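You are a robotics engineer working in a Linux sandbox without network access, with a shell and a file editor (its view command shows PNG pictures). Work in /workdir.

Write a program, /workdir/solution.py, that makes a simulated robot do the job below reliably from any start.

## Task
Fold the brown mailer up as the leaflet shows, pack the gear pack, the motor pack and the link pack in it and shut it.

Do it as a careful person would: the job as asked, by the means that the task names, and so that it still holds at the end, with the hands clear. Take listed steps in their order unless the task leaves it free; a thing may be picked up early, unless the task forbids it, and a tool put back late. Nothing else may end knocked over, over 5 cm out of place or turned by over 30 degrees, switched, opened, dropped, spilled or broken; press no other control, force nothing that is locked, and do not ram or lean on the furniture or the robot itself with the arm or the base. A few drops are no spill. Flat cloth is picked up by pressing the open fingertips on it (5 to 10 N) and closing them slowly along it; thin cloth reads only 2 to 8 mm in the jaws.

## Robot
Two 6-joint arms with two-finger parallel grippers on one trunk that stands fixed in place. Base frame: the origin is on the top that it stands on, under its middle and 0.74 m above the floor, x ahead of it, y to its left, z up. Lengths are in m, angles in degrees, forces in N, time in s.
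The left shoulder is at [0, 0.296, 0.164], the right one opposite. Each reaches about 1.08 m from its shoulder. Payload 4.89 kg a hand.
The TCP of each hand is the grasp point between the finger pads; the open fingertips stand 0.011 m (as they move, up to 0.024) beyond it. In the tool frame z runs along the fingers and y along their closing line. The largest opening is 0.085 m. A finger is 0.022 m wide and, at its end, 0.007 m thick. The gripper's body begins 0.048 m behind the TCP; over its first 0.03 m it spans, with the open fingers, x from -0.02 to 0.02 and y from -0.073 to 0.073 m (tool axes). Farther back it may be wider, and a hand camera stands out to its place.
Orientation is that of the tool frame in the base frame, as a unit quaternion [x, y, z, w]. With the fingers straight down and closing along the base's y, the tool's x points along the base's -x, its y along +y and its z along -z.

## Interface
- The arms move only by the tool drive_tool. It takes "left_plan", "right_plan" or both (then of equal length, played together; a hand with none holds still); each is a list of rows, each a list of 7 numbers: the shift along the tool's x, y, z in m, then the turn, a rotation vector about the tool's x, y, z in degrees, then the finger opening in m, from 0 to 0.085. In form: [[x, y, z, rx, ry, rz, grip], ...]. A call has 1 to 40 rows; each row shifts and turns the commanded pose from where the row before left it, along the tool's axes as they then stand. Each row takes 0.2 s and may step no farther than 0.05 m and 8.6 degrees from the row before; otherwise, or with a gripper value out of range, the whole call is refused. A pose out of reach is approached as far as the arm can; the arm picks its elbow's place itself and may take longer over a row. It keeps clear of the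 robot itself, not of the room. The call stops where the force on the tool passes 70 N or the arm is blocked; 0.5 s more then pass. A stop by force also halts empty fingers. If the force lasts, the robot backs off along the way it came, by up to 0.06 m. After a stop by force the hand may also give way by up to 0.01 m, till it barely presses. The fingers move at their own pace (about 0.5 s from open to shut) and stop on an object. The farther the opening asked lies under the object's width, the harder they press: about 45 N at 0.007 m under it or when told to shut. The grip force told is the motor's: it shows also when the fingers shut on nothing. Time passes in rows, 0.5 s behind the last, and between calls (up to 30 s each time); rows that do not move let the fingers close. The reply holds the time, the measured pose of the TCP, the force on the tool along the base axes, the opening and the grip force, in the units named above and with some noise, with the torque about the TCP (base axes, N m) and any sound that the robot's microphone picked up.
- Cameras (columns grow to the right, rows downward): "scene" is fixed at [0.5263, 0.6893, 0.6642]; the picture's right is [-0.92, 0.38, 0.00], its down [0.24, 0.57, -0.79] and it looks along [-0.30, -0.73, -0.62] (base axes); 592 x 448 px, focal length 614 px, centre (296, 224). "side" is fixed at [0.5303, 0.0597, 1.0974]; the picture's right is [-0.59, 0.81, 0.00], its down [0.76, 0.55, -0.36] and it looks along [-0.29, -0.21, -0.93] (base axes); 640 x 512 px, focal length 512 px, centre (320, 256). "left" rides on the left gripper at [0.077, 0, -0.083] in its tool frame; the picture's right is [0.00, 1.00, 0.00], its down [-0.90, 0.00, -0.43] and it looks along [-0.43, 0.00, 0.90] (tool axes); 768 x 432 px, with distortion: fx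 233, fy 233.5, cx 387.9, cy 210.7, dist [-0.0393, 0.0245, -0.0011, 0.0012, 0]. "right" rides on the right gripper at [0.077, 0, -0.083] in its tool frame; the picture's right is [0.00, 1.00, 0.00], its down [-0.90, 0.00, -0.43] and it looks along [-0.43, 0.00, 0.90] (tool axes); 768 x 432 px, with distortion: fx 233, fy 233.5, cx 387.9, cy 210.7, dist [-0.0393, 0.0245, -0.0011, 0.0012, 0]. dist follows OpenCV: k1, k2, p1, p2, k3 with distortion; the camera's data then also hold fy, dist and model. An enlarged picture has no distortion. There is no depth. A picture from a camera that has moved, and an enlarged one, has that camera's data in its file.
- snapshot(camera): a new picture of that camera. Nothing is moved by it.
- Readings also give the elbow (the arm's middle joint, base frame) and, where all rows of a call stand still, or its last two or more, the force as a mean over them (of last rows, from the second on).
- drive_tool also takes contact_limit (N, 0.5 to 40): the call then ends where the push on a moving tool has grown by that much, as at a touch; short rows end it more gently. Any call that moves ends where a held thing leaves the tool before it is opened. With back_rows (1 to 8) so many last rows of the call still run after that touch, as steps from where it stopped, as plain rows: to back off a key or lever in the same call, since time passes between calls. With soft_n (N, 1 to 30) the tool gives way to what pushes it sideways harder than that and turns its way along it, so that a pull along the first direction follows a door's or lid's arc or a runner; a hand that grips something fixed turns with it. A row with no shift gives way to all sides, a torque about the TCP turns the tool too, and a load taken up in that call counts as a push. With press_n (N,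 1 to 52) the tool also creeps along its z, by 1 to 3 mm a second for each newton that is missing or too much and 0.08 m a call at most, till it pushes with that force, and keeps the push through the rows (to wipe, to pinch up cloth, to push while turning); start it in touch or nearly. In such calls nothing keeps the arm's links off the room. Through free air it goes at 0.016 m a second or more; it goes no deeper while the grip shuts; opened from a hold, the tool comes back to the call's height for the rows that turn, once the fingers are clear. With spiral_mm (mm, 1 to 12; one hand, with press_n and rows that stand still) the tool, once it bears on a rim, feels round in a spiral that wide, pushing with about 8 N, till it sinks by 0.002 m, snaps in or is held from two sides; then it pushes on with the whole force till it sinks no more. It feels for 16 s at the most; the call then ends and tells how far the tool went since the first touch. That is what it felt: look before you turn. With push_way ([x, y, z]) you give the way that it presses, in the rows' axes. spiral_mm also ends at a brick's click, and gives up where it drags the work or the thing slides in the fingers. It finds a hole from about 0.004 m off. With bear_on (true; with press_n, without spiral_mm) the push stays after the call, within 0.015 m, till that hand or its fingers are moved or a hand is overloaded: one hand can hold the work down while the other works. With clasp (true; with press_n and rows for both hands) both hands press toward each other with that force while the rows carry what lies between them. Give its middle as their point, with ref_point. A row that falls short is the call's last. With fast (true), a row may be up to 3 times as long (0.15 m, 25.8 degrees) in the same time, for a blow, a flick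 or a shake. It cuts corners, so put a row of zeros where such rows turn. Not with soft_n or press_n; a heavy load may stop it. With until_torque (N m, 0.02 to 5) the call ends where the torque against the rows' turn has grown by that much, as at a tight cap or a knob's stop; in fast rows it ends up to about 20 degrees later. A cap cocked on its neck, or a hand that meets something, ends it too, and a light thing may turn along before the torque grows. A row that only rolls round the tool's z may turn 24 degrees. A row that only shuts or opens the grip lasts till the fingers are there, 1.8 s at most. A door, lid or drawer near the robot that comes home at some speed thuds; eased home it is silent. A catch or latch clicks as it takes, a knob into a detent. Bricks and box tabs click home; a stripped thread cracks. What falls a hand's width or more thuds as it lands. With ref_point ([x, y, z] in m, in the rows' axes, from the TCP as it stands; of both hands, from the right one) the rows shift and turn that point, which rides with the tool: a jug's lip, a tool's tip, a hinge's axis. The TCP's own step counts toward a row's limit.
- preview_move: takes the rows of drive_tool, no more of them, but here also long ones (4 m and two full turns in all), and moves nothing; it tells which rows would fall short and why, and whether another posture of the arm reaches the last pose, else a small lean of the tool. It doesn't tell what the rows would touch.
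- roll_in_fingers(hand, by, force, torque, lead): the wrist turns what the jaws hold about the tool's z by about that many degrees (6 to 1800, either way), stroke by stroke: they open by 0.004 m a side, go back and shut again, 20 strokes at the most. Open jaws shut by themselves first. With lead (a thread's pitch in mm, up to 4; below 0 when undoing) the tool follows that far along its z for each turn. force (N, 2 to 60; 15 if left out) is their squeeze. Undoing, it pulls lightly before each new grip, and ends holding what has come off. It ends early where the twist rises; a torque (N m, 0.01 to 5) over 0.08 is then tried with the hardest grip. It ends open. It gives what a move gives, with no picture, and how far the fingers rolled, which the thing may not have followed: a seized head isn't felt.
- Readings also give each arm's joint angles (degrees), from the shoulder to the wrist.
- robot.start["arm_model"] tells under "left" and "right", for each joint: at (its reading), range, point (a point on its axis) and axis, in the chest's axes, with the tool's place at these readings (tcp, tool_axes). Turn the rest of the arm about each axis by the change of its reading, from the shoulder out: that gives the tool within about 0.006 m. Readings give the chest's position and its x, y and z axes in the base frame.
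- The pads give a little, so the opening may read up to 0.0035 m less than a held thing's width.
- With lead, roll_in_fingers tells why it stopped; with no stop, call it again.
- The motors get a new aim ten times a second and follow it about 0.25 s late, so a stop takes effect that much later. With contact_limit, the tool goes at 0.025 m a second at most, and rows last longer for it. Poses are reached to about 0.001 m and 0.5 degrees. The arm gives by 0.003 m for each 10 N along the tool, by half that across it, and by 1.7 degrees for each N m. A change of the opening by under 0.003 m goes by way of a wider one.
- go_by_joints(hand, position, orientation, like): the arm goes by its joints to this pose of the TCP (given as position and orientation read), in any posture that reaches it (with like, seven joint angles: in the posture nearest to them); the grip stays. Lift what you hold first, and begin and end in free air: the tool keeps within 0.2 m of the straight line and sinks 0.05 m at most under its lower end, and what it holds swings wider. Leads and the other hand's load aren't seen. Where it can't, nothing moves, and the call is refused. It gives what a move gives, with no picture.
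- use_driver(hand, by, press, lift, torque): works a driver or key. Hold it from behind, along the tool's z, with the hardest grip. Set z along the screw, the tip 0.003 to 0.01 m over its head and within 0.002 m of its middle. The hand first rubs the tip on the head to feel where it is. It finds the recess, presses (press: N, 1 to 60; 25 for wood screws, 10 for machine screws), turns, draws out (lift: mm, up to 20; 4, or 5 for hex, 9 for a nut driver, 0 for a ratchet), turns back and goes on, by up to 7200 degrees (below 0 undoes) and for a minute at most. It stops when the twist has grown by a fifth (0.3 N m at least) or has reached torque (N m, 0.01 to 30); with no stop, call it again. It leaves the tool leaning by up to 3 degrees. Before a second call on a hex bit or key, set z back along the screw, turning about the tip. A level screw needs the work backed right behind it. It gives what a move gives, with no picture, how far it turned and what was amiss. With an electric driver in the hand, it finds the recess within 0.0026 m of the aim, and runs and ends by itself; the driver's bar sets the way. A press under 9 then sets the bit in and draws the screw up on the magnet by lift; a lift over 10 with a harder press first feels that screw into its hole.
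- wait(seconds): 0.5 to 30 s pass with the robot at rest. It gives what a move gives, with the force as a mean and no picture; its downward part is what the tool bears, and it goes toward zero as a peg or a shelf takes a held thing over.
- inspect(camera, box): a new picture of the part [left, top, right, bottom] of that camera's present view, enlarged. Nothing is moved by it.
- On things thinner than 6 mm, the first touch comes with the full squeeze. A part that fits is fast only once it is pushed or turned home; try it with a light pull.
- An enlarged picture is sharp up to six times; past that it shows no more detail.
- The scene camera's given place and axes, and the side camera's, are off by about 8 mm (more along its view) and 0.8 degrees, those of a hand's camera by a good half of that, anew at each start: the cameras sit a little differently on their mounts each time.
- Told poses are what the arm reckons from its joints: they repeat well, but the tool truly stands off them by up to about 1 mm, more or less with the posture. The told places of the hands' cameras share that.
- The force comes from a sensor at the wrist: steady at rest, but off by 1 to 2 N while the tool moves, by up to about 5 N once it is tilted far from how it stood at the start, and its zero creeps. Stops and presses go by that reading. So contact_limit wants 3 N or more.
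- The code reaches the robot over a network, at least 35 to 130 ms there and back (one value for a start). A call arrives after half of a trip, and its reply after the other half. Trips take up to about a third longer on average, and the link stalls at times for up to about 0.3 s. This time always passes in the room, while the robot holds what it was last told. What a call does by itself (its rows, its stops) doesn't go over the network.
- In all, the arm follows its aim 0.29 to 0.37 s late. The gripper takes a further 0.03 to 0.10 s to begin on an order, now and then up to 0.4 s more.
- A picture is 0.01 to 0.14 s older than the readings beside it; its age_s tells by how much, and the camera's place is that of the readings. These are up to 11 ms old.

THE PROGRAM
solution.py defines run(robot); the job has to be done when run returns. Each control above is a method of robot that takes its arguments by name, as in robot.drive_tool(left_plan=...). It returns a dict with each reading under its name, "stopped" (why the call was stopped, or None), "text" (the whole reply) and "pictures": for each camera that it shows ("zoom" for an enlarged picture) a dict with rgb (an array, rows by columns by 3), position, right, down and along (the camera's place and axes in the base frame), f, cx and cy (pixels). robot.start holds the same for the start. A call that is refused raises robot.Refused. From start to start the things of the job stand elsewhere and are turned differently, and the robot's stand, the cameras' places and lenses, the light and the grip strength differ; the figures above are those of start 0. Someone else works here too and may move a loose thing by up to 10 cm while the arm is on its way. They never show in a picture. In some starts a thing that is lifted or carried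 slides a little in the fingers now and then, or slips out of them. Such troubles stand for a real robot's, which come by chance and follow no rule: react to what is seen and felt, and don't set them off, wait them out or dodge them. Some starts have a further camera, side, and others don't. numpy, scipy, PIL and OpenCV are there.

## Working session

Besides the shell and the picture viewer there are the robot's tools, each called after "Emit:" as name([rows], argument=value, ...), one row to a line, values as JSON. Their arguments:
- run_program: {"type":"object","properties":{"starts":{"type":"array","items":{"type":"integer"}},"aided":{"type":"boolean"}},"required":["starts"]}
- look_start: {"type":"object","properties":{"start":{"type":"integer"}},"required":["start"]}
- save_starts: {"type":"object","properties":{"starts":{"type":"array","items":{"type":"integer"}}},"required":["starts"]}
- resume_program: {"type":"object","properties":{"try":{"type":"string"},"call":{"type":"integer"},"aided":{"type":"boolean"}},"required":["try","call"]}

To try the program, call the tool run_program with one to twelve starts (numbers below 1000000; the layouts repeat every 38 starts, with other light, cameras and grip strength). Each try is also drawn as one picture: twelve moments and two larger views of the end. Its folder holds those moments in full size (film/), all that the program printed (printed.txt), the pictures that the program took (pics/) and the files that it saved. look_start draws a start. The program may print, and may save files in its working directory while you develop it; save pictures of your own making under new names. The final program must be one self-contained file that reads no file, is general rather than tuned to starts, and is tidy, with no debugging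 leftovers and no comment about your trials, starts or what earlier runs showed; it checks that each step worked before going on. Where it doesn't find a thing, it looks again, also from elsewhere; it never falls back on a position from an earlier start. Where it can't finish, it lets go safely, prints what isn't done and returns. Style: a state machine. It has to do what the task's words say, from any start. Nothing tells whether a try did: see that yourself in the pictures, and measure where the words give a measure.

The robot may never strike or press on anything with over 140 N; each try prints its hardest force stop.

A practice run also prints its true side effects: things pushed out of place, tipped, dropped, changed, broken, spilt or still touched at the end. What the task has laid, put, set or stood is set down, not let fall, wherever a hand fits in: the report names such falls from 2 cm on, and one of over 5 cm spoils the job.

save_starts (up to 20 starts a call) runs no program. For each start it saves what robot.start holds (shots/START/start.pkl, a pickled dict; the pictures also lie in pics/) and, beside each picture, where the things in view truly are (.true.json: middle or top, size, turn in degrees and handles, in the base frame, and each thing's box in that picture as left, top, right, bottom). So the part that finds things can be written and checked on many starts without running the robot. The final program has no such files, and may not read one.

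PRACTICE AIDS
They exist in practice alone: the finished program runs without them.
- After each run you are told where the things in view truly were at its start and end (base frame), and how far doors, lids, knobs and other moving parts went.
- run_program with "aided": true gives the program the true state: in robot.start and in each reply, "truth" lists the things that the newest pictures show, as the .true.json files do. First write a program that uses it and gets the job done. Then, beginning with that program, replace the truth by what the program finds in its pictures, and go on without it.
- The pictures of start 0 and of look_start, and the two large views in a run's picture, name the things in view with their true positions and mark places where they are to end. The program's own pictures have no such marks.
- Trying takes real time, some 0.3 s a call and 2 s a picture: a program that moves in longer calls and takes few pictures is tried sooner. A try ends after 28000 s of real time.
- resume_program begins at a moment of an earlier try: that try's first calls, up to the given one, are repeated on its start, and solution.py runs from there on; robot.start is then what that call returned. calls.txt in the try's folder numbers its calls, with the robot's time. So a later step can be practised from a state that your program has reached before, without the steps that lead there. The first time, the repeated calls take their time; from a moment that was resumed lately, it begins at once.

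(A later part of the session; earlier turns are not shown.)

```bash
cd /workdir && ls -la . dev dev/parts && wc -l dev/parts/* dev/*.py
```

```text
.:
total 40
drwxr-xr-x  7 agent agent 4096 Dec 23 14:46 .
drwxr-xr-x 22 root  root  4096 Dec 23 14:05 ..
drwxr-xr-x  3 agent agent 4096 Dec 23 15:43 dev
drwxr-xr-x  2 agent agent 4096 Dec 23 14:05 pics
drwxr-xr-x 11 agent agent 4096 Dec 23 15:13 runs
drwxr-xr-x 40 agent agent 4096 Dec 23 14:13 shots
-rw-r--r--  1 agent agent 5571 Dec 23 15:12 solution.py
drwxr-xr-x  3 agent agent 4096 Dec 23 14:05 start0

dev:
total 56
drwxr-xr-x 3 agent agent  4096 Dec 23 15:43 .
drwxr-xr-x 7 agent agent  4096 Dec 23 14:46 ..
-rw-r--r-- 1 agent agent  2188 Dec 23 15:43 aid.py
-rw-r--r-- 1 agent agent  1639 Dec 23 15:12 e.py
-rw-r--r-- 1 agent agent  3932 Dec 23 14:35 lib0.py
-rw-r--r-- 1 agent agent  3221 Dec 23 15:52 loc.py
-rwxr-xr-x 1 agent agent   157 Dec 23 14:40 p
drwxr-xr-x 2 agent agent  4096 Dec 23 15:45 parts
-rw-r--r-- 1 agent agent 20679 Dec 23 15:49 sim.py

dev/parts:
total 40
drwxr-xr-x 2 agent agent  4096 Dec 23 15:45 .
drwxr-xr-x 3 agent agent  4096 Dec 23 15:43 ..
-rw-r--r-- 1 agent agent  3719 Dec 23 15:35 a_head.py
-rw-r--r-- 1 agent agent 11633 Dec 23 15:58 b_rig.py
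-rw-r--r-- 1 agent agent   151 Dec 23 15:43 c_model.py
-rw-r--r-- 1 agent agent  9805 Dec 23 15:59 d_fold.py
  119 dev/parts/a_head.py
  229 dev/parts/b_rig.py
    6 dev/parts/c_model.py
  189 dev/parts/d_fold.py
   40 dev/aid.py
   26 dev/e.py
   75 dev/lib0.py
   52 dev/loc.py
  275 dev/sim.py
 1011 total
```

```bash
cd /workdir && cat dev/parts/a_head.py dev/parts/b_rig.py dev/parts/c_model.py
```

```text
"""Fold a roll-end mailer, put three packs in it and shut it.

The job is a state machine (class Job). One hand holds the card down while the other
bends each crease so far past square that it springs back to where it belongs.

Lengths are in mm and angles in degrees, except in the calls to the robot. The mailer's
frame has its origin under the middle of its floor, x along the hinge of the lid, y toward
the lid and z up. A `side` is the sign of x in that frame and an `end` the sign of y.
"""
import re
from collections import namedtuple
from itertools import combinations, product

import cv2
import numpy as np
from scipy.ndimage import map_coordinates
from scipy.spatial.transform import Rotation

HANDS = ('left', 'right')
X, Y, Z = np.eye(3)

Pose = namedtuple('Pose', 'p R grip')


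class Trouble(Exception):
    """A step did not go as it should."""


# ---------------------------------------------------------------- geometry

def sin(angle):
    return np.sin(np.radians(angle))


def cos(angle):
    return np.cos(np.radians(angle))


def bearing(x, y):
    return np.degrees(np.arctan2(y, x))


def wrap(angle, period=360):
    return (angle + period / 2) % period - period / 2


def vec(*parts):
    return np.array(parts, float)


def unit(v):
    return np.asarray(v, float) / np.linalg.norm(v)


def rot(axis, angle):
    return Rotation.from_rotvec(unit(axis) * angle, degrees=True).as_matrix()


def turn_between(R0, R1):
    """The rotation vector from R0 to R1, in the axes of R0."""
    return Rotation.from_matrix(R0.T @ R1).as_rotvec(degrees=True)


def blend(a, b, share):
    part = Rotation.from_rotvec(turn_between(a.R, b.R) * share, degrees=True).as_matrix()
    return Pose(a.p + (b.p - a.p) * share, a.R @ part, a.grip + (b.grip - a.grip) * share)


def shifted(pose, by):
    return pose._replace(p=pose.p + by)


def other(hand):
    return HANDS[hand == 'left']


def finger_reach(grip):
    """How far the fingertips stand beyond the TCP at this opening."""
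    return np.interp(grip, (0, 15, 30, 50, 70, 85), (23.9, 24.2, 23.4, 20.6, 16.0, 10.7))


class Frame:
    """A place and heading on the table, in which poses of the fingertips are given."""

    def __init__(self, x, y, yaw):
        self.origin, self.yaw, self.R = vec(x, y, 0), yaw, rot(Z, yaw)

    def to_base(self, points):
        return np.asarray(points, float) @ self.R.T + self.origin

    def to_local(self, points):
        return (points - self.origin) @ self.R

    def pose(self, tip, camera, grip=0, lean=(0, 0), edge=None, jaw=None):
        """The pose that puts the fingertips at `tip`.

        The wrist leans from upright toward `lean` by that vector's length, and the hand's
        camera stands out toward `camera`. The point meant is the middle between the tips,
        or their rim toward `edge`, or the inside of the one finger that lies toward `jaw`.
        """
        tilt = np.hypot(*lean)
        along = -(rot((-lean[1], lean[0], 0), tilt) @ Z if tilt else Z)
        across = unit(np.cross(along, camera))
        R = self.R @ np.column_stack([np.cross(across, along), across, along])
        return Pose(self.to_base(tip) - R @ self._on_tip(R, grip, edge, jaw), R, grip)

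    def tip(self, pose, edge=None, jaw=None):
        """Where the fingertips of a pose are, in this frame."""
        return self.to_local(pose.p + pose.R @ self._on_tip(pose.R, pose.grip, edge, jaw))

    def _on_tip(self, R, grip, edge, jaw):
        point = Z * finger_reach(grip)
        if edge is not None:
            point += np.clip(4 * R.T @ self.R @ unit(edge), -1, 1) * (11, 7, 0)
        if jaw is not None:
            point[1] = np.sign(R[:, 1] @ self.R @ jaw) * grip / 2
        return point


# ---------------------------------------------------------------- arms

def segment_gap(a, b):
    """The clearance between two capsules, each given as (end, end, radius)."""
    u, v, w = a[1] - a[0], b[1] - b[0], a[0] - b[0]
    uu, uv, vv, uw, vw = u @ u, u @ v, v @ v, u @ w, v @ w
    s = min(max((uv * vw - vv * uw) / (uu * vv - uv * uv + 1e-6), 0), 1)
    t = min(max((uv * s + vw) / vv, 0), 1)
    s = min(max((uv * t - uw) / uu, 0), 1)
    return np.linalg.norm(w + s * u - t * v) - a[2] - b[2]


class Arm:
    """The kinematics of one arm, from the model that the robot gives."""

    JOINTS = [0, 1, 3, 4, 5, 6]
    WRIST = 240
    MAST = ((vec(0, 0, 0), vec(0, 0, 800), 25), (vec(-50, 0, 85), vec(50, 0, 85), 30),
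            (vec(0, 0, 0), vec(0, 0, 20), 50))

    def __init__(self, model, chest):
        self.at = np.array(model['at'])[self.JOINTS]
        self.limits = np.array(model['range'])[self.JOINTS]
        self.points = (np.array(model['point'])[self.JOINTS] + chest) * 1000
        self.axes = np.array([unit(model['axis'][j]) for j in self.JOINTS])
        self.tcp = (np.array(model['tcp']) + chest) * 1000
        self.tool = Rotation.from_matrix(np.array(model['tool_axes']).T).as_matrix()

    def forward(self, joints):
        """The tool's place and axes, and a point on and the axis of each joint."""
        R, t, points, axes = np.eye(3), np.zeros(3), [], []
        turns = Rotation.from_rotvec(self.axes * (joints - self.at)[:, None], degrees=True)
        for point, axis, turn in zip(self.points, self.axes, turns.as_matrix()):
            points.append(R @ point + t)
            axes.append(R @ axis)
            t, R = t + R @ (point - turn @ point), R @ turn
        return R @ self.tcp + t, R @ self.tool, np.array(points), np.array(axes)

    def inverse(self, pose, joints=None):
        """The joints for a pose, with the elbow up and the wrist over the hand; or None."""
        wrist = pose.p - self.WRIST * pose.R[:, 2]
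        if joints is None:
            away = wrist - self.points[0]
            heading = wrap(self.at[0] - bearing(*away[:2]) + bearing(*(self.tcp - self.points[0])[:2]))
            joints = vec(heading, 0, 120, 120, 90, heading)
            twist = self.forward(joints)[1].T @ pose.R
            roll = bearing(twist[0, 0] + twist[1, 1], twist[1, 0] - twist[0, 1])
            joints[5] += roll * np.sign(self.axes[5] @ self.tool[:, 2])
        for _ in range(30):
            p, R, points, axes = self.forward(joints)
            p = p - self.WRIST * R[:, 2]
            miss = np.r_[(wrist - p) / 1000, Rotation.from_matrix(pose.R @ R.T).as_rotvec()]
            if np.abs(miss).max() < 3e-4:
                return np.r_[joints[:5], wrap(joints[5])]
            J = np.vstack([np.cross(axes, p - points).T / 1000, axes.T])
            step = np.degrees(J.T @ np.linalg.solve(J @ J.T + 1e-5 * np.eye(6), miss))
            joints = joints + step * min(1, 20 / np.abs(step).max())
        return None

    def links(self, joints):
        """Capsules round the foot, shoulder, upper arm, elbow, forearm, wrist and hand."""
        p, R, at, _ = self.forward(joints)
        out, along = unit(at[1] - at[0]), R[:, 2]
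        elbow = at[2] + out * ((at[1] - at[2]) @ out)
        wrist = at[5] + along * ((at[4] - at[5]) @ along)
        return [(at[0] * (1, 1, 0), at[0], 70), (at[0], at[1] + 15 * out, 60), (at[1], elbow, 50),
                (elbow + 15 * out, at[2], 60), (at[2], at[3], 42),
                (at[3] - 25 * unit(at[4] - at[3]), at[4], 42),
                (at[4] - 25 * unit(wrist - at[4]), wrist, 42),
                (wrist - 25 * along, p - 110 * along, 42),
                (p + R @ (80, 0, -96), p + R @ (40, 0, -120), 20),
                (p + R @ (0, -40, -60), p + R @ (0, 40, -60), 20)]

    def room(self, joints):
        """How far a posture is from trouble: the least clearance, in mm or degrees."""
        if joints is None:
            return -100.0
        links = self.links(joints)
        gaps = [segment_gap(a, b) for a, b in product(links[4:], self.MAST)]
        gaps += [segment_gap(a, b) for a, b in product(links[5:], links[:3])]
        gaps += [segment_gap(a, links[4]) for a in links[7:]]
        gaps += [min(a[2], b[2]) - radius for a, b, radius in links[4:7]]
        return min(*gaps, 20 + 2 * np.min(np.c_[joints - self.limits[:, 0], self.limits[:, 1] - joints]))


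class Rig:
    """Both arms: turns lists of poses into rows and keeps the newest readings."""

    ROW_TIME = 0.2

    def __init__(self, robot):
        self.robot, self.reading = robot, robot.start
        chest = np.array(robot.start['chest position'])
        self.arms = {hand: Arm(robot.start['arm_model'][hand], chest) for hand in HANDS}
        self.aim = {hand: self.pose(hand) for hand in HANDS}
        self.loaded = set()
        self.clicks = 0

    def pose(self, hand):
        return Pose(np.array(self.reading[hand + '_position']) * 1000,
                    Rotation.from_quat(self.reading[hand + '_orientation']).as_matrix(),
                    float(np.clip(self.reading[hand + '_width'] * 1000, 0, 85)))

    def force(self, hand):
        return np.array(self.reading[hand + '_ft_force'])

    def joints(self, hand):
        return np.array(self.reading[hand + '_joint angles'])[Arm.JOINTS]

    def move(self, hand, *poses, **options):
        """Take one hand through the poses; see `drive`."""
        return self.drive({hand: poses}, **options)

    def drive(self, ways, speed=100, turn=40, flow=False, rest=0, **options):
        """Take the hands through their poses; True where a contact limit ended the move.

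        With `flow` the poses are samples of one curve, else each is a corner.
        """
        steps = {hand: self._steps(self.aim[hand], poses, speed, turn, flow, options.get('fast'))
                 for hand, poses in ways.items()}
        count = max(map(len, steps.values())) + rest
        steps = {hand: way + way[-1:] * (count - len(way)) for hand, way in steps.items()}
        done = restarts = 0
        while done < count:
            stop = self._send({hand: way[done:done + 40] for hand, way in steps.items()}, options)
            if not stop:
                done += 40
            elif 'as much as was asked' in stop:
                return True
            elif 'left the tool' in stop and not self.loaded & set(ways) and restarts < 4:
                row = re.search(r'row (\d+)', stop)
                ahead = done + (int(row.group(1)) - 1 if row else 0)
                joins = {hand: self._steps(self.aim[hand], [way[ahead]], speed, turn, False, False)
                         for hand, way in steps.items()}
                longest = max(map(len, joins.values()))
                steps = {hand: way + way[-1:] * (longest - len(way)) + steps[hand][ahead + 1:]
                         for hand, way in joins.items()}
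                done, count, restarts = 0, count - ahead - 1 + longest, restarts + 1
            else:
                raise Trouble(stop)
        for hand in filter(self._astray, ways):
            goal = self.aim[hand]
            self.take_stock(hand)
            if self._send({hand: self._steps(self.aim[hand], [goal], 60, 30, False, False)[:40]}, {}) \
                    or self._astray(hand):
                self.take_stock(hand)
                raise Trouble(f'the {hand} hand fell short of its aim')
        return False

    def _astray(self, hand):
        """Whether a hand is farther from its aim than the load on it explains."""
        pose, aim, load = self.pose(hand), self.aim[hand], np.linalg.norm(self.force(hand))
        return (np.linalg.norm(pose.p - aim.p) > 2.8 + 0.6 * load
                or np.linalg.norm(turn_between(pose.R, aim.R)) > 1.5 + 0.15 * load)

    def take_stock(self, hand):
        """Reckon the next move from where the hand is, not from where it was sent."""
        self.aim[hand] = self.pose(hand)._replace(grip=self.aim[hand].grip)

    def travel(self, goals, over):
        """Go through free air: up to the height `over`, across, and down to the goals."""
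        ways = {}
        for hand, goal in goals.items():
            arm, start = self.arms[hand], self.aim[hand]
            first, last = self.joints(hand), arm.inverse(goal)
            if last is None:
                raise Trouble(f'a pose is out of the {hand} arm\'s reach')
            a, b = (vec(*pose.p[:2], max(pose.p[2], over)) for pose in (start, goal))
            count = int(max(np.linalg.norm(b - a) / 70, np.abs(last - first).max() / 15,
                            np.linalg.norm(turn_between(start.R, goal.R)) / 15)) + 1
            ways[hand] = [start._replace(p=a)]
            ways[hand] += [Pose(a + (b - a) * share, arm.forward(first + (last - first) * share)[1], goal.grip)
                           for share in np.arange(1, count) / count]
            ways[hand] += [goal._replace(p=b), goal]
        self.drive(ways, speed=360, turn=110, fast=True)

    def press(self, hand, force, way=-Z):
        """Push with this force and keep pushing while the other hand works."""
        self.move(hand, self.aim[hand], rest=4, press_n=force, bear_on=True,
                  push_way=[float(part) for part in self.aim[hand].R.T @ way])

    def _steps(self, start, poses, speed, turn, flow, pause):
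        """One pose for each row of a move."""
        corners = [start, *poses]
        rows = [max(np.linalg.norm(b.p - a.p) / speed, np.linalg.norm(turn_between(a.R, b.R)) / turn,
                    abs(b.grip - a.grip) / 500, 1e-6) / self.ROW_TIME for a, b in zip(corners, corners[1:])]
        steps = []
        if flow:
            marks = np.r_[0, np.cumsum(rows)]
            for mark in np.linspace(0, marks[-1], int(np.ceil(marks[-1])) + 1)[1:]:
                k = min(np.searchsorted(marks, mark) - 1, len(rows) - 1)
                steps.append(blend(corners[k], corners[k + 1], (mark - marks[k]) / rows[k]))
        else:
            heading = np.zeros(3)
            for a, b, length in zip(corners, corners[1:], rows):
                if length < 1e-3:
                    continue
                count, way = int(np.ceil(length)), b.p - a.p
                if pause and heading @ way < 0.8 * np.linalg.norm(heading) * np.linalg.norm(way):
                    steps.append(a)
                steps += [blend(a, b, k / count) for k in range(1, count + 1)]
                heading = way
        grip, final = start.grip, poses[-1].grip
        for k, step in enumerate(steps):
            # The gripper opens wider on its way whenever it is told a change of under 3 mm.
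            wanted = final if abs(step.grip - final) < 3.2 else step.grip
            grip = wanted if abs(wanted - grip) >= 3.2 else grip
            steps[k] = step._replace(grip=grip)
        return steps or [start]

    def _send(self, steps, options):
        plans, aims = {}, dict(self.aim)
        for hand, way in steps.items():
            plans[hand + '_plan'] = [
                [float(x) for x in (*a.R.T @ (b.p - a.p) / 1000, *turn_between(a.R, b.R), b.grip / 1000)]
                for a, b in zip([self.aim[hand], *way], way)]
            aims[hand] = way[-1]
        try:
            self.reading = self.robot.drive_tool(**plans, **options)
        except self.robot.Refused as refusal:
            raise Trouble(f'a move was refused: {refusal}') from refusal
        self.aim = aims
        self.clicks += 'click' in self.reading['text']
        if self.reading['stopped'] or 'press_n' in options:
            for hand in steps:
                self.take_stock(hand)
        return self.reading['stopped']


# ---------------------------------------------------------------- the mailer

HALF_LENGTH, HALF_WIDTH, DEPTH = 108.3, 66.5, 73.0
LID_LENGTH = 129.0
```

```bash
cd /workdir && cat dev/parts/d_fold.py dev/aid.py dev/loc.py
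```

```text
# ---------------------------------------------------------------- folding

class Folder:
    """The strokes that fold the mailer. `box` is where the mailer was last seen."""

    # For each angle of an ear: the hand's lean outward and backward, the bearing of its camera
    # and the height of its tip. A push high up would tip the wall and jam the ear on the floor.
    EAR_STROKES = {
        1: ((10, 52, 10, -90, 18), (50, 44, 6, -90, 18), (125, 38, -4, -90, 18), (166, 24, -21, -85, 17)),
        -1: ((-45, -10, -10, -110, 34), (0, -3, -11, -90, 32), (45, 8, -9, -45, 30), (90, 13, 0, 0, 30),
             (125, 12, 12, 30, 26), (166, 4, 26, 55, 16))}

    def __init__(self, rig):
        self.rig, self.box = rig, None

    def hand(self, side):
        """The hand that is nearer to this side of the mailer."""
        return HANDS[int(side * self.box.R[1, 0] < 0)]

    def hold_down(self, hand, pose, force=30, over=150):
        self.rig.travel({hand: shifted(pose, 30 * Z)}, over)
        self.rig.move(hand, shifted(pose, 2 * Z))
        self.rig.press(hand, force)
        if self.rig.force(hand)[2] < force / 2 or abs(self.rig.pose(hand).p[2] - pose.p[2]) > 6:
            raise Trouble('the holding hand does not bear on the card')

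    def let_go(self, hand, height=150):
        self.rig.take_stock(hand)
        aim = self.rig.aim[hand]
        self.rig.move(hand, shifted(aim, max(height - aim.p[2], 10) * Z), speed=200)

    def catch_edge(self, hand, edge, inward, camera, radius, angle):
        """Find the rim of a flat panel with the side of a fingertip and rub it up."""
        rig, box = self.rig, self.box

        def at(point):
            return box.pose(point, camera, edge=inward)

        rig.move(hand, at(edge - 7 * inward + 5 * Z))
        if rig.move(hand, at(edge - 7 * inward - 1.5 * Z), speed=8, contact_limit=4):
            level = box.tip(rig.pose(hand))[2] - 0.5
        else:
            level = 0.3
        if not rig.move(hand, at(edge + 6 * inward + level * Z), speed=8, contact_limit=7):
            raise Trouble('the fingertip met no rim')
        touch = box.tip(rig.pose(hand), edge=inward)
        rig.move(hand, at(touch + 1.5 * inward), speed=10)
        rig.move(hand, *[at(touch + (1.5 + a / 30 + radius * (1 - cos(a))) * inward + radius * sin(a) * Z)
                         for a in np.linspace(0, angle, 12)], speed=35, flow=True)

    def wall_point(self, end, x, angle, radius=58):
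        """A point on the outside of the front or back wall when that is folded so far."""
        return vec(x, end * (HALF_WIDTH + radius * cos(angle) + 1.5 * sin(angle)),
                   1.5 + radius * sin(angle) - 1.5 * cos(angle))

    def crease_wall(self, hand, end, at, start, goal):
        """Push a wall over until the fingertip shows the goal angle, then let it come back."""
        rig = self.rig
        sent = goal + 10
        rig.move(hand, *map(at, np.linspace(start, sent, 16)), speed=60, flow=True)
        for _ in range(3):
            _, y, z = self.box.tip(rig.pose(hand), edge=-end * Y)
            reached = bearing(end * y - HALF_WIDTH, z - 1.5) % 360 + 1.5
            if reached > goal - 1 or np.linalg.norm(rig.force(hand)) > 45:
                break
            sent += min(1.3 * (goal - reached), 8)
            rig.move(hand, at(sent), speed=30)
        rig.move(hand, *map(at, np.linspace(sent, 72, 12)), speed=80, flow=True)

    def raise_front(self, side, goal=165):
        rig, box, hand = self.rig, self.box, self.hand(side)
        self.hold_down(other(hand), box.pose((-side * 60, 66, 3), -side * X, 85, (-side * 6, 0), edge=-side * X), 40)
        edge = vec(side * 45, -HALF_WIDTH - DEPTH, 0)
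        rig.travel({hand: box.pose(edge + (0, -20, 40), Y)}, 120)
        self.catch_edge(hand, edge, Y, Y, DEPTH, 52)

        def at(angle):
            point = self.wall_point(-1, edge[0], angle)
            if angle < 90:
                point[1:] = self.wall_point(-1, 0, angle, DEPTH)[1], 58
            return box.pose(point, Y, edge=Y)

        self.crease_wall(hand, -1, at, 60, goal)
        self.let_go(hand)

    @staticmethod
    def wall_grip(box, side, grip=0):
        return box.pose((side * 78, -HALF_WIDTH, 48), side * X, grip, (side * 8, 0))

    def slide(self, side, route):
        """Take the mailer by its front wall and slide it through these frames."""
        rig, hand = self.rig, HANDS[int(side * route[-1].R[1, 0] < 0)]
        ready = self.wall_grip(self.box, side, 36)
        rig.travel({hand: shifted(ready, 45 * Z)}, 120)
        rig.move(hand, ready)
        rig.move(hand, ready._replace(grip=0), rest=1)
        if not 0.8 < rig.pose(hand).grip < 6:
            raise Trouble('the fingers did not close on the front wall')
        rig.move(hand, *[self.wall_grip(frame, side) for frame in route], speed=120, flow=True)
        self.box = route[-1]
        return hand

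    def hold_front(self, side):
        """Hold the floor down just behind the front wall, clear of the back wall's sweep."""
        self.hold_down(self.hand(side), self.box.pose((side * 48, -39, 3), -Y, 60), 35)

    def raise_back(self, side, goal=169):
        rig, box, hand = self.rig, self.box, self.hand(side)

        def under(y, z, tilt=60, x=35, swing=0):
            return box.pose((side * x, y, z), (side * cos(swing), -sin(swing), 0), 0,
                            tilt * vec(side * sin(swing), cos(swing)), edge=-Y)

        def at(angle):
            return under(*self.wall_point(1, 0, angle)[1:], np.interp(angle, (70, 150), (78, 42)))

        rig.travel({hand: under(305, 40, 66, 118, 55)}, 130)
        rig.move(hand, under(305, -80, 66, 118, 55), under(280, -80, 66, 62, 55), speed=200)
        rig.move(hand, under(268, 0, 72, 60, 55), under(250, 60, 82, 58, 50), under(222, 102, 88, 52, 35),
                 under(200, 88, 88, 45, 15), under(160, 60, 86, 38, 5), under(122, 42, 80), at(70), flow=True)
        self.crease_wall(hand, 1, at, 70, goal)
        rig.move(hand, under(240, 55, 78), speed=200)

    def hold_floor(self, side):
        """Hold the floor down between the walls, out of the way of work on the other side."""
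        self.hold_down(self.hand(side), self.box.pose((side * 66, 0, 3), side * X, 30, (side * 5, 0), edge=side * X))

    def ear_pose(self, side, end, angle):
        angles, *columns = np.transpose(self.EAR_STROKES[end])
        out, back, camera, height = (np.interp(angle, angles, column) for column in columns)
        ear = vec(side * cos(angle), -end * sin(angle), 0)
        pose = self.box.pose(vec(side * 105, end * HALF_WIDTH, height) + 48 * ear,
                             (side * cos(camera), sin(camera), 0), 0, (side * out, back))
        face = self.box.R @ (side * sin(angle), end * cos(angle), 0)
        return shifted(pose, face * (1.5 + np.abs(face @ pose.R) @ (11, 7, 0)))

    def fold_ear(self, side, end, goal=166):
        rig, box, hand = self.rig, self.box, self.hand(side)
        start = -30 if end > 0 else -62
        stroke = [self.ear_pose(side, end, angle) for angle in np.linspace(start, goal, 24)]
        if end > 0:
            entry = [shifted(stroke[0], box.R @ (side * x, 38, z)) for x, z in ((50, 10), (0, 0))]
        else:
            entry = [shifted(stroke[0], z * Z) for z in (55, 0)]
        rig.travel({hand: entry[0]}, 110)
        rig.move(hand, entry[1], speed=150)
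        rig.move(hand, *stroke, speed=70, flow=True)
        rig.move(hand, *stroke[:10:-1], shifted(stroke[11], box.R @ (side * 15, -15 * (end > 0), 70)), flow=True)

    @staticmethod
    def strip_point(side, outer, fold, reach):
        """A point on the inner wall, `reach` from its crease, at these angles of the strip."""
        run = [(DEPTH, outer), (6.7, outer + fold / 2), (reach, outer + fold), (1.5, outer + fold - 90)]
        return vec(side * (HALF_LENGTH + sum(length * cos(a) for length, a in run)), 0,
                   1.5 + sum(length * sin(a) for length, a in run))

    def raise_side(self, side):
        """Crease the side strip so that it is left standing half way up."""
        rig, box, hand, inward = self.rig, self.box, self.hand(side), -side * X
        edge = vec(side * 259, 0, 0)

        def at(outer, fold):
            return box.pose(self.strip_point(side, outer, fold, 46), -inward, edge=inward)

        rig.travel({hand: box.pose(edge - 20 * inward + 40 * Z, -inward)}, 120)
        self.catch_edge(hand, edge, inward, -inward, 75, 46)
        rig.move(hand, at(0, 90), *[at(a, 90) for a in range(10, 81, 10)], at(87, 100), speed=60, flow=True)
        rig.move(hand, *[at(a, a * 1.1) for a in range(80, 29, -10)], speed=100, flow=True)

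    def roll_side(self, side):
        """One finger wipes the inner wall down while the other backs the outer; then they close."""
        rig, box, hand, inward = self.rig, self.box, self.hand(side), -side * X

        def pushing(outer, fold, tilt):
            point = self.strip_point(side, outer, fold, 42) + 7 * vec(side * cos(tilt), 0, -sin(tilt))
            return box.pose(point + 7 * Z * sin(max(outer + fold + tilt - 180, 0)), -Y, 62, (side * tilt, 0), jaw=inward)

        def backing(z, tilt, grip):
            return box.pose((side * 110.3, 0, z), -Y, grip, (side * tilt, 0), jaw=-inward)

        rig.travel({hand: shifted(pushing(30, 35, 35), box.R @ (side * 15, 0, 0))}, 0)
        rig.move(hand, *[pushing(a, a, np.interp(a, (45, 85), (35, 25))) for a in range(35, 86, 10)], flow=True)
        rig.move(hand, backing(52, 24, 52), backing(44, 14, 48), backing(33, 0, 40), speed=40)
        rig.move(hand, *[backing(31, 0, grip) for grip in range(36, 11, -4)])
        rig.move(hand, box.pose((side * 105, 0, 31), -Y, 4), rest=2)
        rig.move(hand, box.pose((side * 102, 0, 31), -Y, 26))
        self.let_go(hand)


np.set_printoptions(precision=1,suppress=True,linewidth=220)
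class Spy:
    """dev wrapper: keeps truth, logs every call"""
    def __init__(s,robot,log=True):
        s.r=robot; s.start=robot.start; s.Refused=robot.Refused; s.T={}; s.log=log; s.n=0; s.shown={}; s.note(robot.start); s.after=None
    def note(s,r):
        for t in r.get('truth') or []: s.T[t['name'].replace('brown mailer ','')]=t
        return r
    def frame(s,n='brown mailer'):
        m=s.T[n]; return Frame(m['centre'][0]*1000,m['centre'][1]*1000,m['yaw'])
    def state(s):
        out=[]
        for n,t in s.T.items():
            if 'now' in t:
                if abs(t['now']-s.shown.get(n,0))>0.7: s.shown[n]=t['now']; out.append(''.join(w[0] for w in n.split()).upper()+f"={t['now']:.0f}")
            elif 'tilt' in t and n.endswith(('mailer','pack')):
                k=(*[round(c*1000) for c in t['centre']],round(t['yaw']),t['tilt'])
                if k!=s.shown.get(n): s.shown[n]=k; out.append(n[:5]+str(k).replace(' ',''))
        return ' '.join(out)
    def drive_tool(s,**k):
        r=s.note(s.r.drive_tool(**k)); s.n+=1
        if s.log:
            import sys
            f=sys._getframe(1)
            while f.f_code.co_name in('_send','drive','move','travel','press'): f=f.f_back
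            B=s.frame() if 'brown mailer' in s.T else Frame(0,0,0); txt=''
            for h in HANDS:
                if h+'_plan' in k:
                    P=Pose(np.array(r[h+'_position'])*1000,Rotation.from_quat(r[h+'_orientation']).as_matrix(),r[h+'_width']*1000)
                    txt+=f" {h[0].upper()}({','.join('%.1f'%v for v in B.tip(P))}) F({','.join('%.0f'%v for v in np.array(r[h+'_ft_force'])@B.R)}) w{P.grip:.0f}"
            st=r['stopped'] or ''; st='TOUCH' if 'as much as' in st else st[:90]
            snd=' '.join(l for l in r['text'].split('\n') if re.search('click|thud|sound|hear|crack',l))[-100:]
            print(f"{s.n} {r['t']:.0f}s {f.f_code.co_name}{txt} {st} {snd} | {s.state()}")
        if s.after: s.after()
        return r
    def __getattr__(s,n):
        def f(**k):
            s.n+=1; return s.note(getattr(s.r,n)(**k))
        return f
def quiet(): print(' '*2600)
"""local harness"""
import sys,glob; sys.path.insert(0,'/workdir/dev')
import sim as S
from sim import Sim,things
for _f in sorted(glob.glob('/workdir/dev/parts/[a-h]_*.py')): exec(compile(open(_f).read(),_f,'exec'),globals())
exec(open('/workdir/dev/aid.py').read(),globals())
def resume(f,log=True,start=6,edge=.43,**k):
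    s=Sim(start,edge=edge,**k); s.load(f); spy=Spy(s,log); rig=Rig(spy); F=Folder(rig); F.box=spy.frame()
    for h in HANDS: rig.aim[h]=rig.aim[h]._replace(grip=s.g[h]*1000)
    if log: spy.after=s.report
    return s,spy,rig,F
import mujoco
class Geo:
    """static clearance queries in the planning model"""
    def __init__(g,box):
        g.s=s=Sim(6,place=(box.origin[0]/1000,box.origin[1]/1000,box.yaw),edge=.49); s.nopacks(); g.rig=Rig(s); g.box=box
        g.hg={h:[i for i in range(s.m.ngeom) if s.m.geom(i).name.split()[0]==h and s.m.geom_contype[i]>1] for h in HANDS}
    def card(g,**A):
        for n,a in A.items():
            for k,m in enumerate(g.s.names):
                if m.replace(' ','_').endswith(n): g.s.d.qpos[g.s.qa[k]]=np.radians(a)
    def hand(g,h,P):
        d=g.s.d; d.joint(h).qpos[:3]=P.p/1000; d.joint(h).qpos[3:]=Rotation.from_matrix(P.R).as_quat(scalar_first=True); q=S.g2q(P.grip/1000)
        for k in 'ab': d.joint(h+k+'1').qpos[0]=q; d.joint(h+k+'2').qpos[0]=-q
    def cloud(g,i):
        if not hasattr(g,'cl'): list(g.s.faces()); g.cl={}
        if i not in g.cl:
            v,f,_=g.s.hull[i]; P=[]
            for t in f:
                n=int(max(np.linalg.norm(v[t]-v[np.roll(t,1)],axis=1))/.006)+1
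                P+=[(a*v[t[0]]+b*v[t[1]]+(n-a-b)*v[t[2]])/n for a in range(n+1) for b in range(n+1-a)]
            P=np.array(P); _,k=np.unique(np.round(P/.004),axis=0,return_index=True); g.cl[i]=np.vstack([v,P[k]])
        return g.cl[i]
    def gap(g,h,names,skip=()):
        s=g.s; mujoco.mj_kinematics(s.m,s.d); best=(60,'')
        ids=[i for i in g.hg[h] if s.m.geom(i).name.split()[1][:3] not in skip]
        P=np.vstack([g.cloud(i)@s.d.geom_xmat[i].reshape(3,3).T+s.d.geom_xpos[i] for i in ids])*1000; who=np.concatenate([[i]*len(g.cloud(i)) for i in ids])
        for n in names:
            if n=='table': d=P[:,2]; w=who
            else:
                p=[p for p in S.PAN if p[0]==n][0]; B=s.d.body(n); L=(P-B.xpos*1000)@B.xmat.reshape(3,3)+(*(p[2] or (0,0)),0); V=np.array(p[4],float)
                k=(np.abs(L[:,2])<25)&(L[:,:2]>V.min(0)-25).all(1)&(L[:,:2]<V.max(0)+25).all(1); L=L[k]; w=who[k]
                if not len(L): continue
                E=np.roll(V,-1,0)-V; N=np.c_[E[:,1],-E[:,0]]/np.linalg.norm(E,axis=1)[:,None]; N*=np.sign(((V-V.mean(0))*N).sum(1))[:,None]
                o=np.maximum((L[:,:2]@N.T-(V*N).sum(1)).max(1),0); d=np.hypot(o,np.maximum(np.abs(L[:,2])-1.5,0))
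            k=d.argmin(); best=min(best,(round(float(d[k]),1),s.m.geom(w[k]).name.split()[1]+'|'+n))
        return best
    def arms(g,poses):
        q={h:g.rig.arms[h].inverse(P) for h,P in poses.items()}
        r=min(g.rig.arms[h].room(q[h]) for h in q)
        if len(q)==2 and r>-99: r=min(r,min(segment_gap(a,b) for a in g.rig.arms['left'].links(q['left'])[4:] for b in g.rig.arms['right'].links(q['right'])[4:]))
        return r
```

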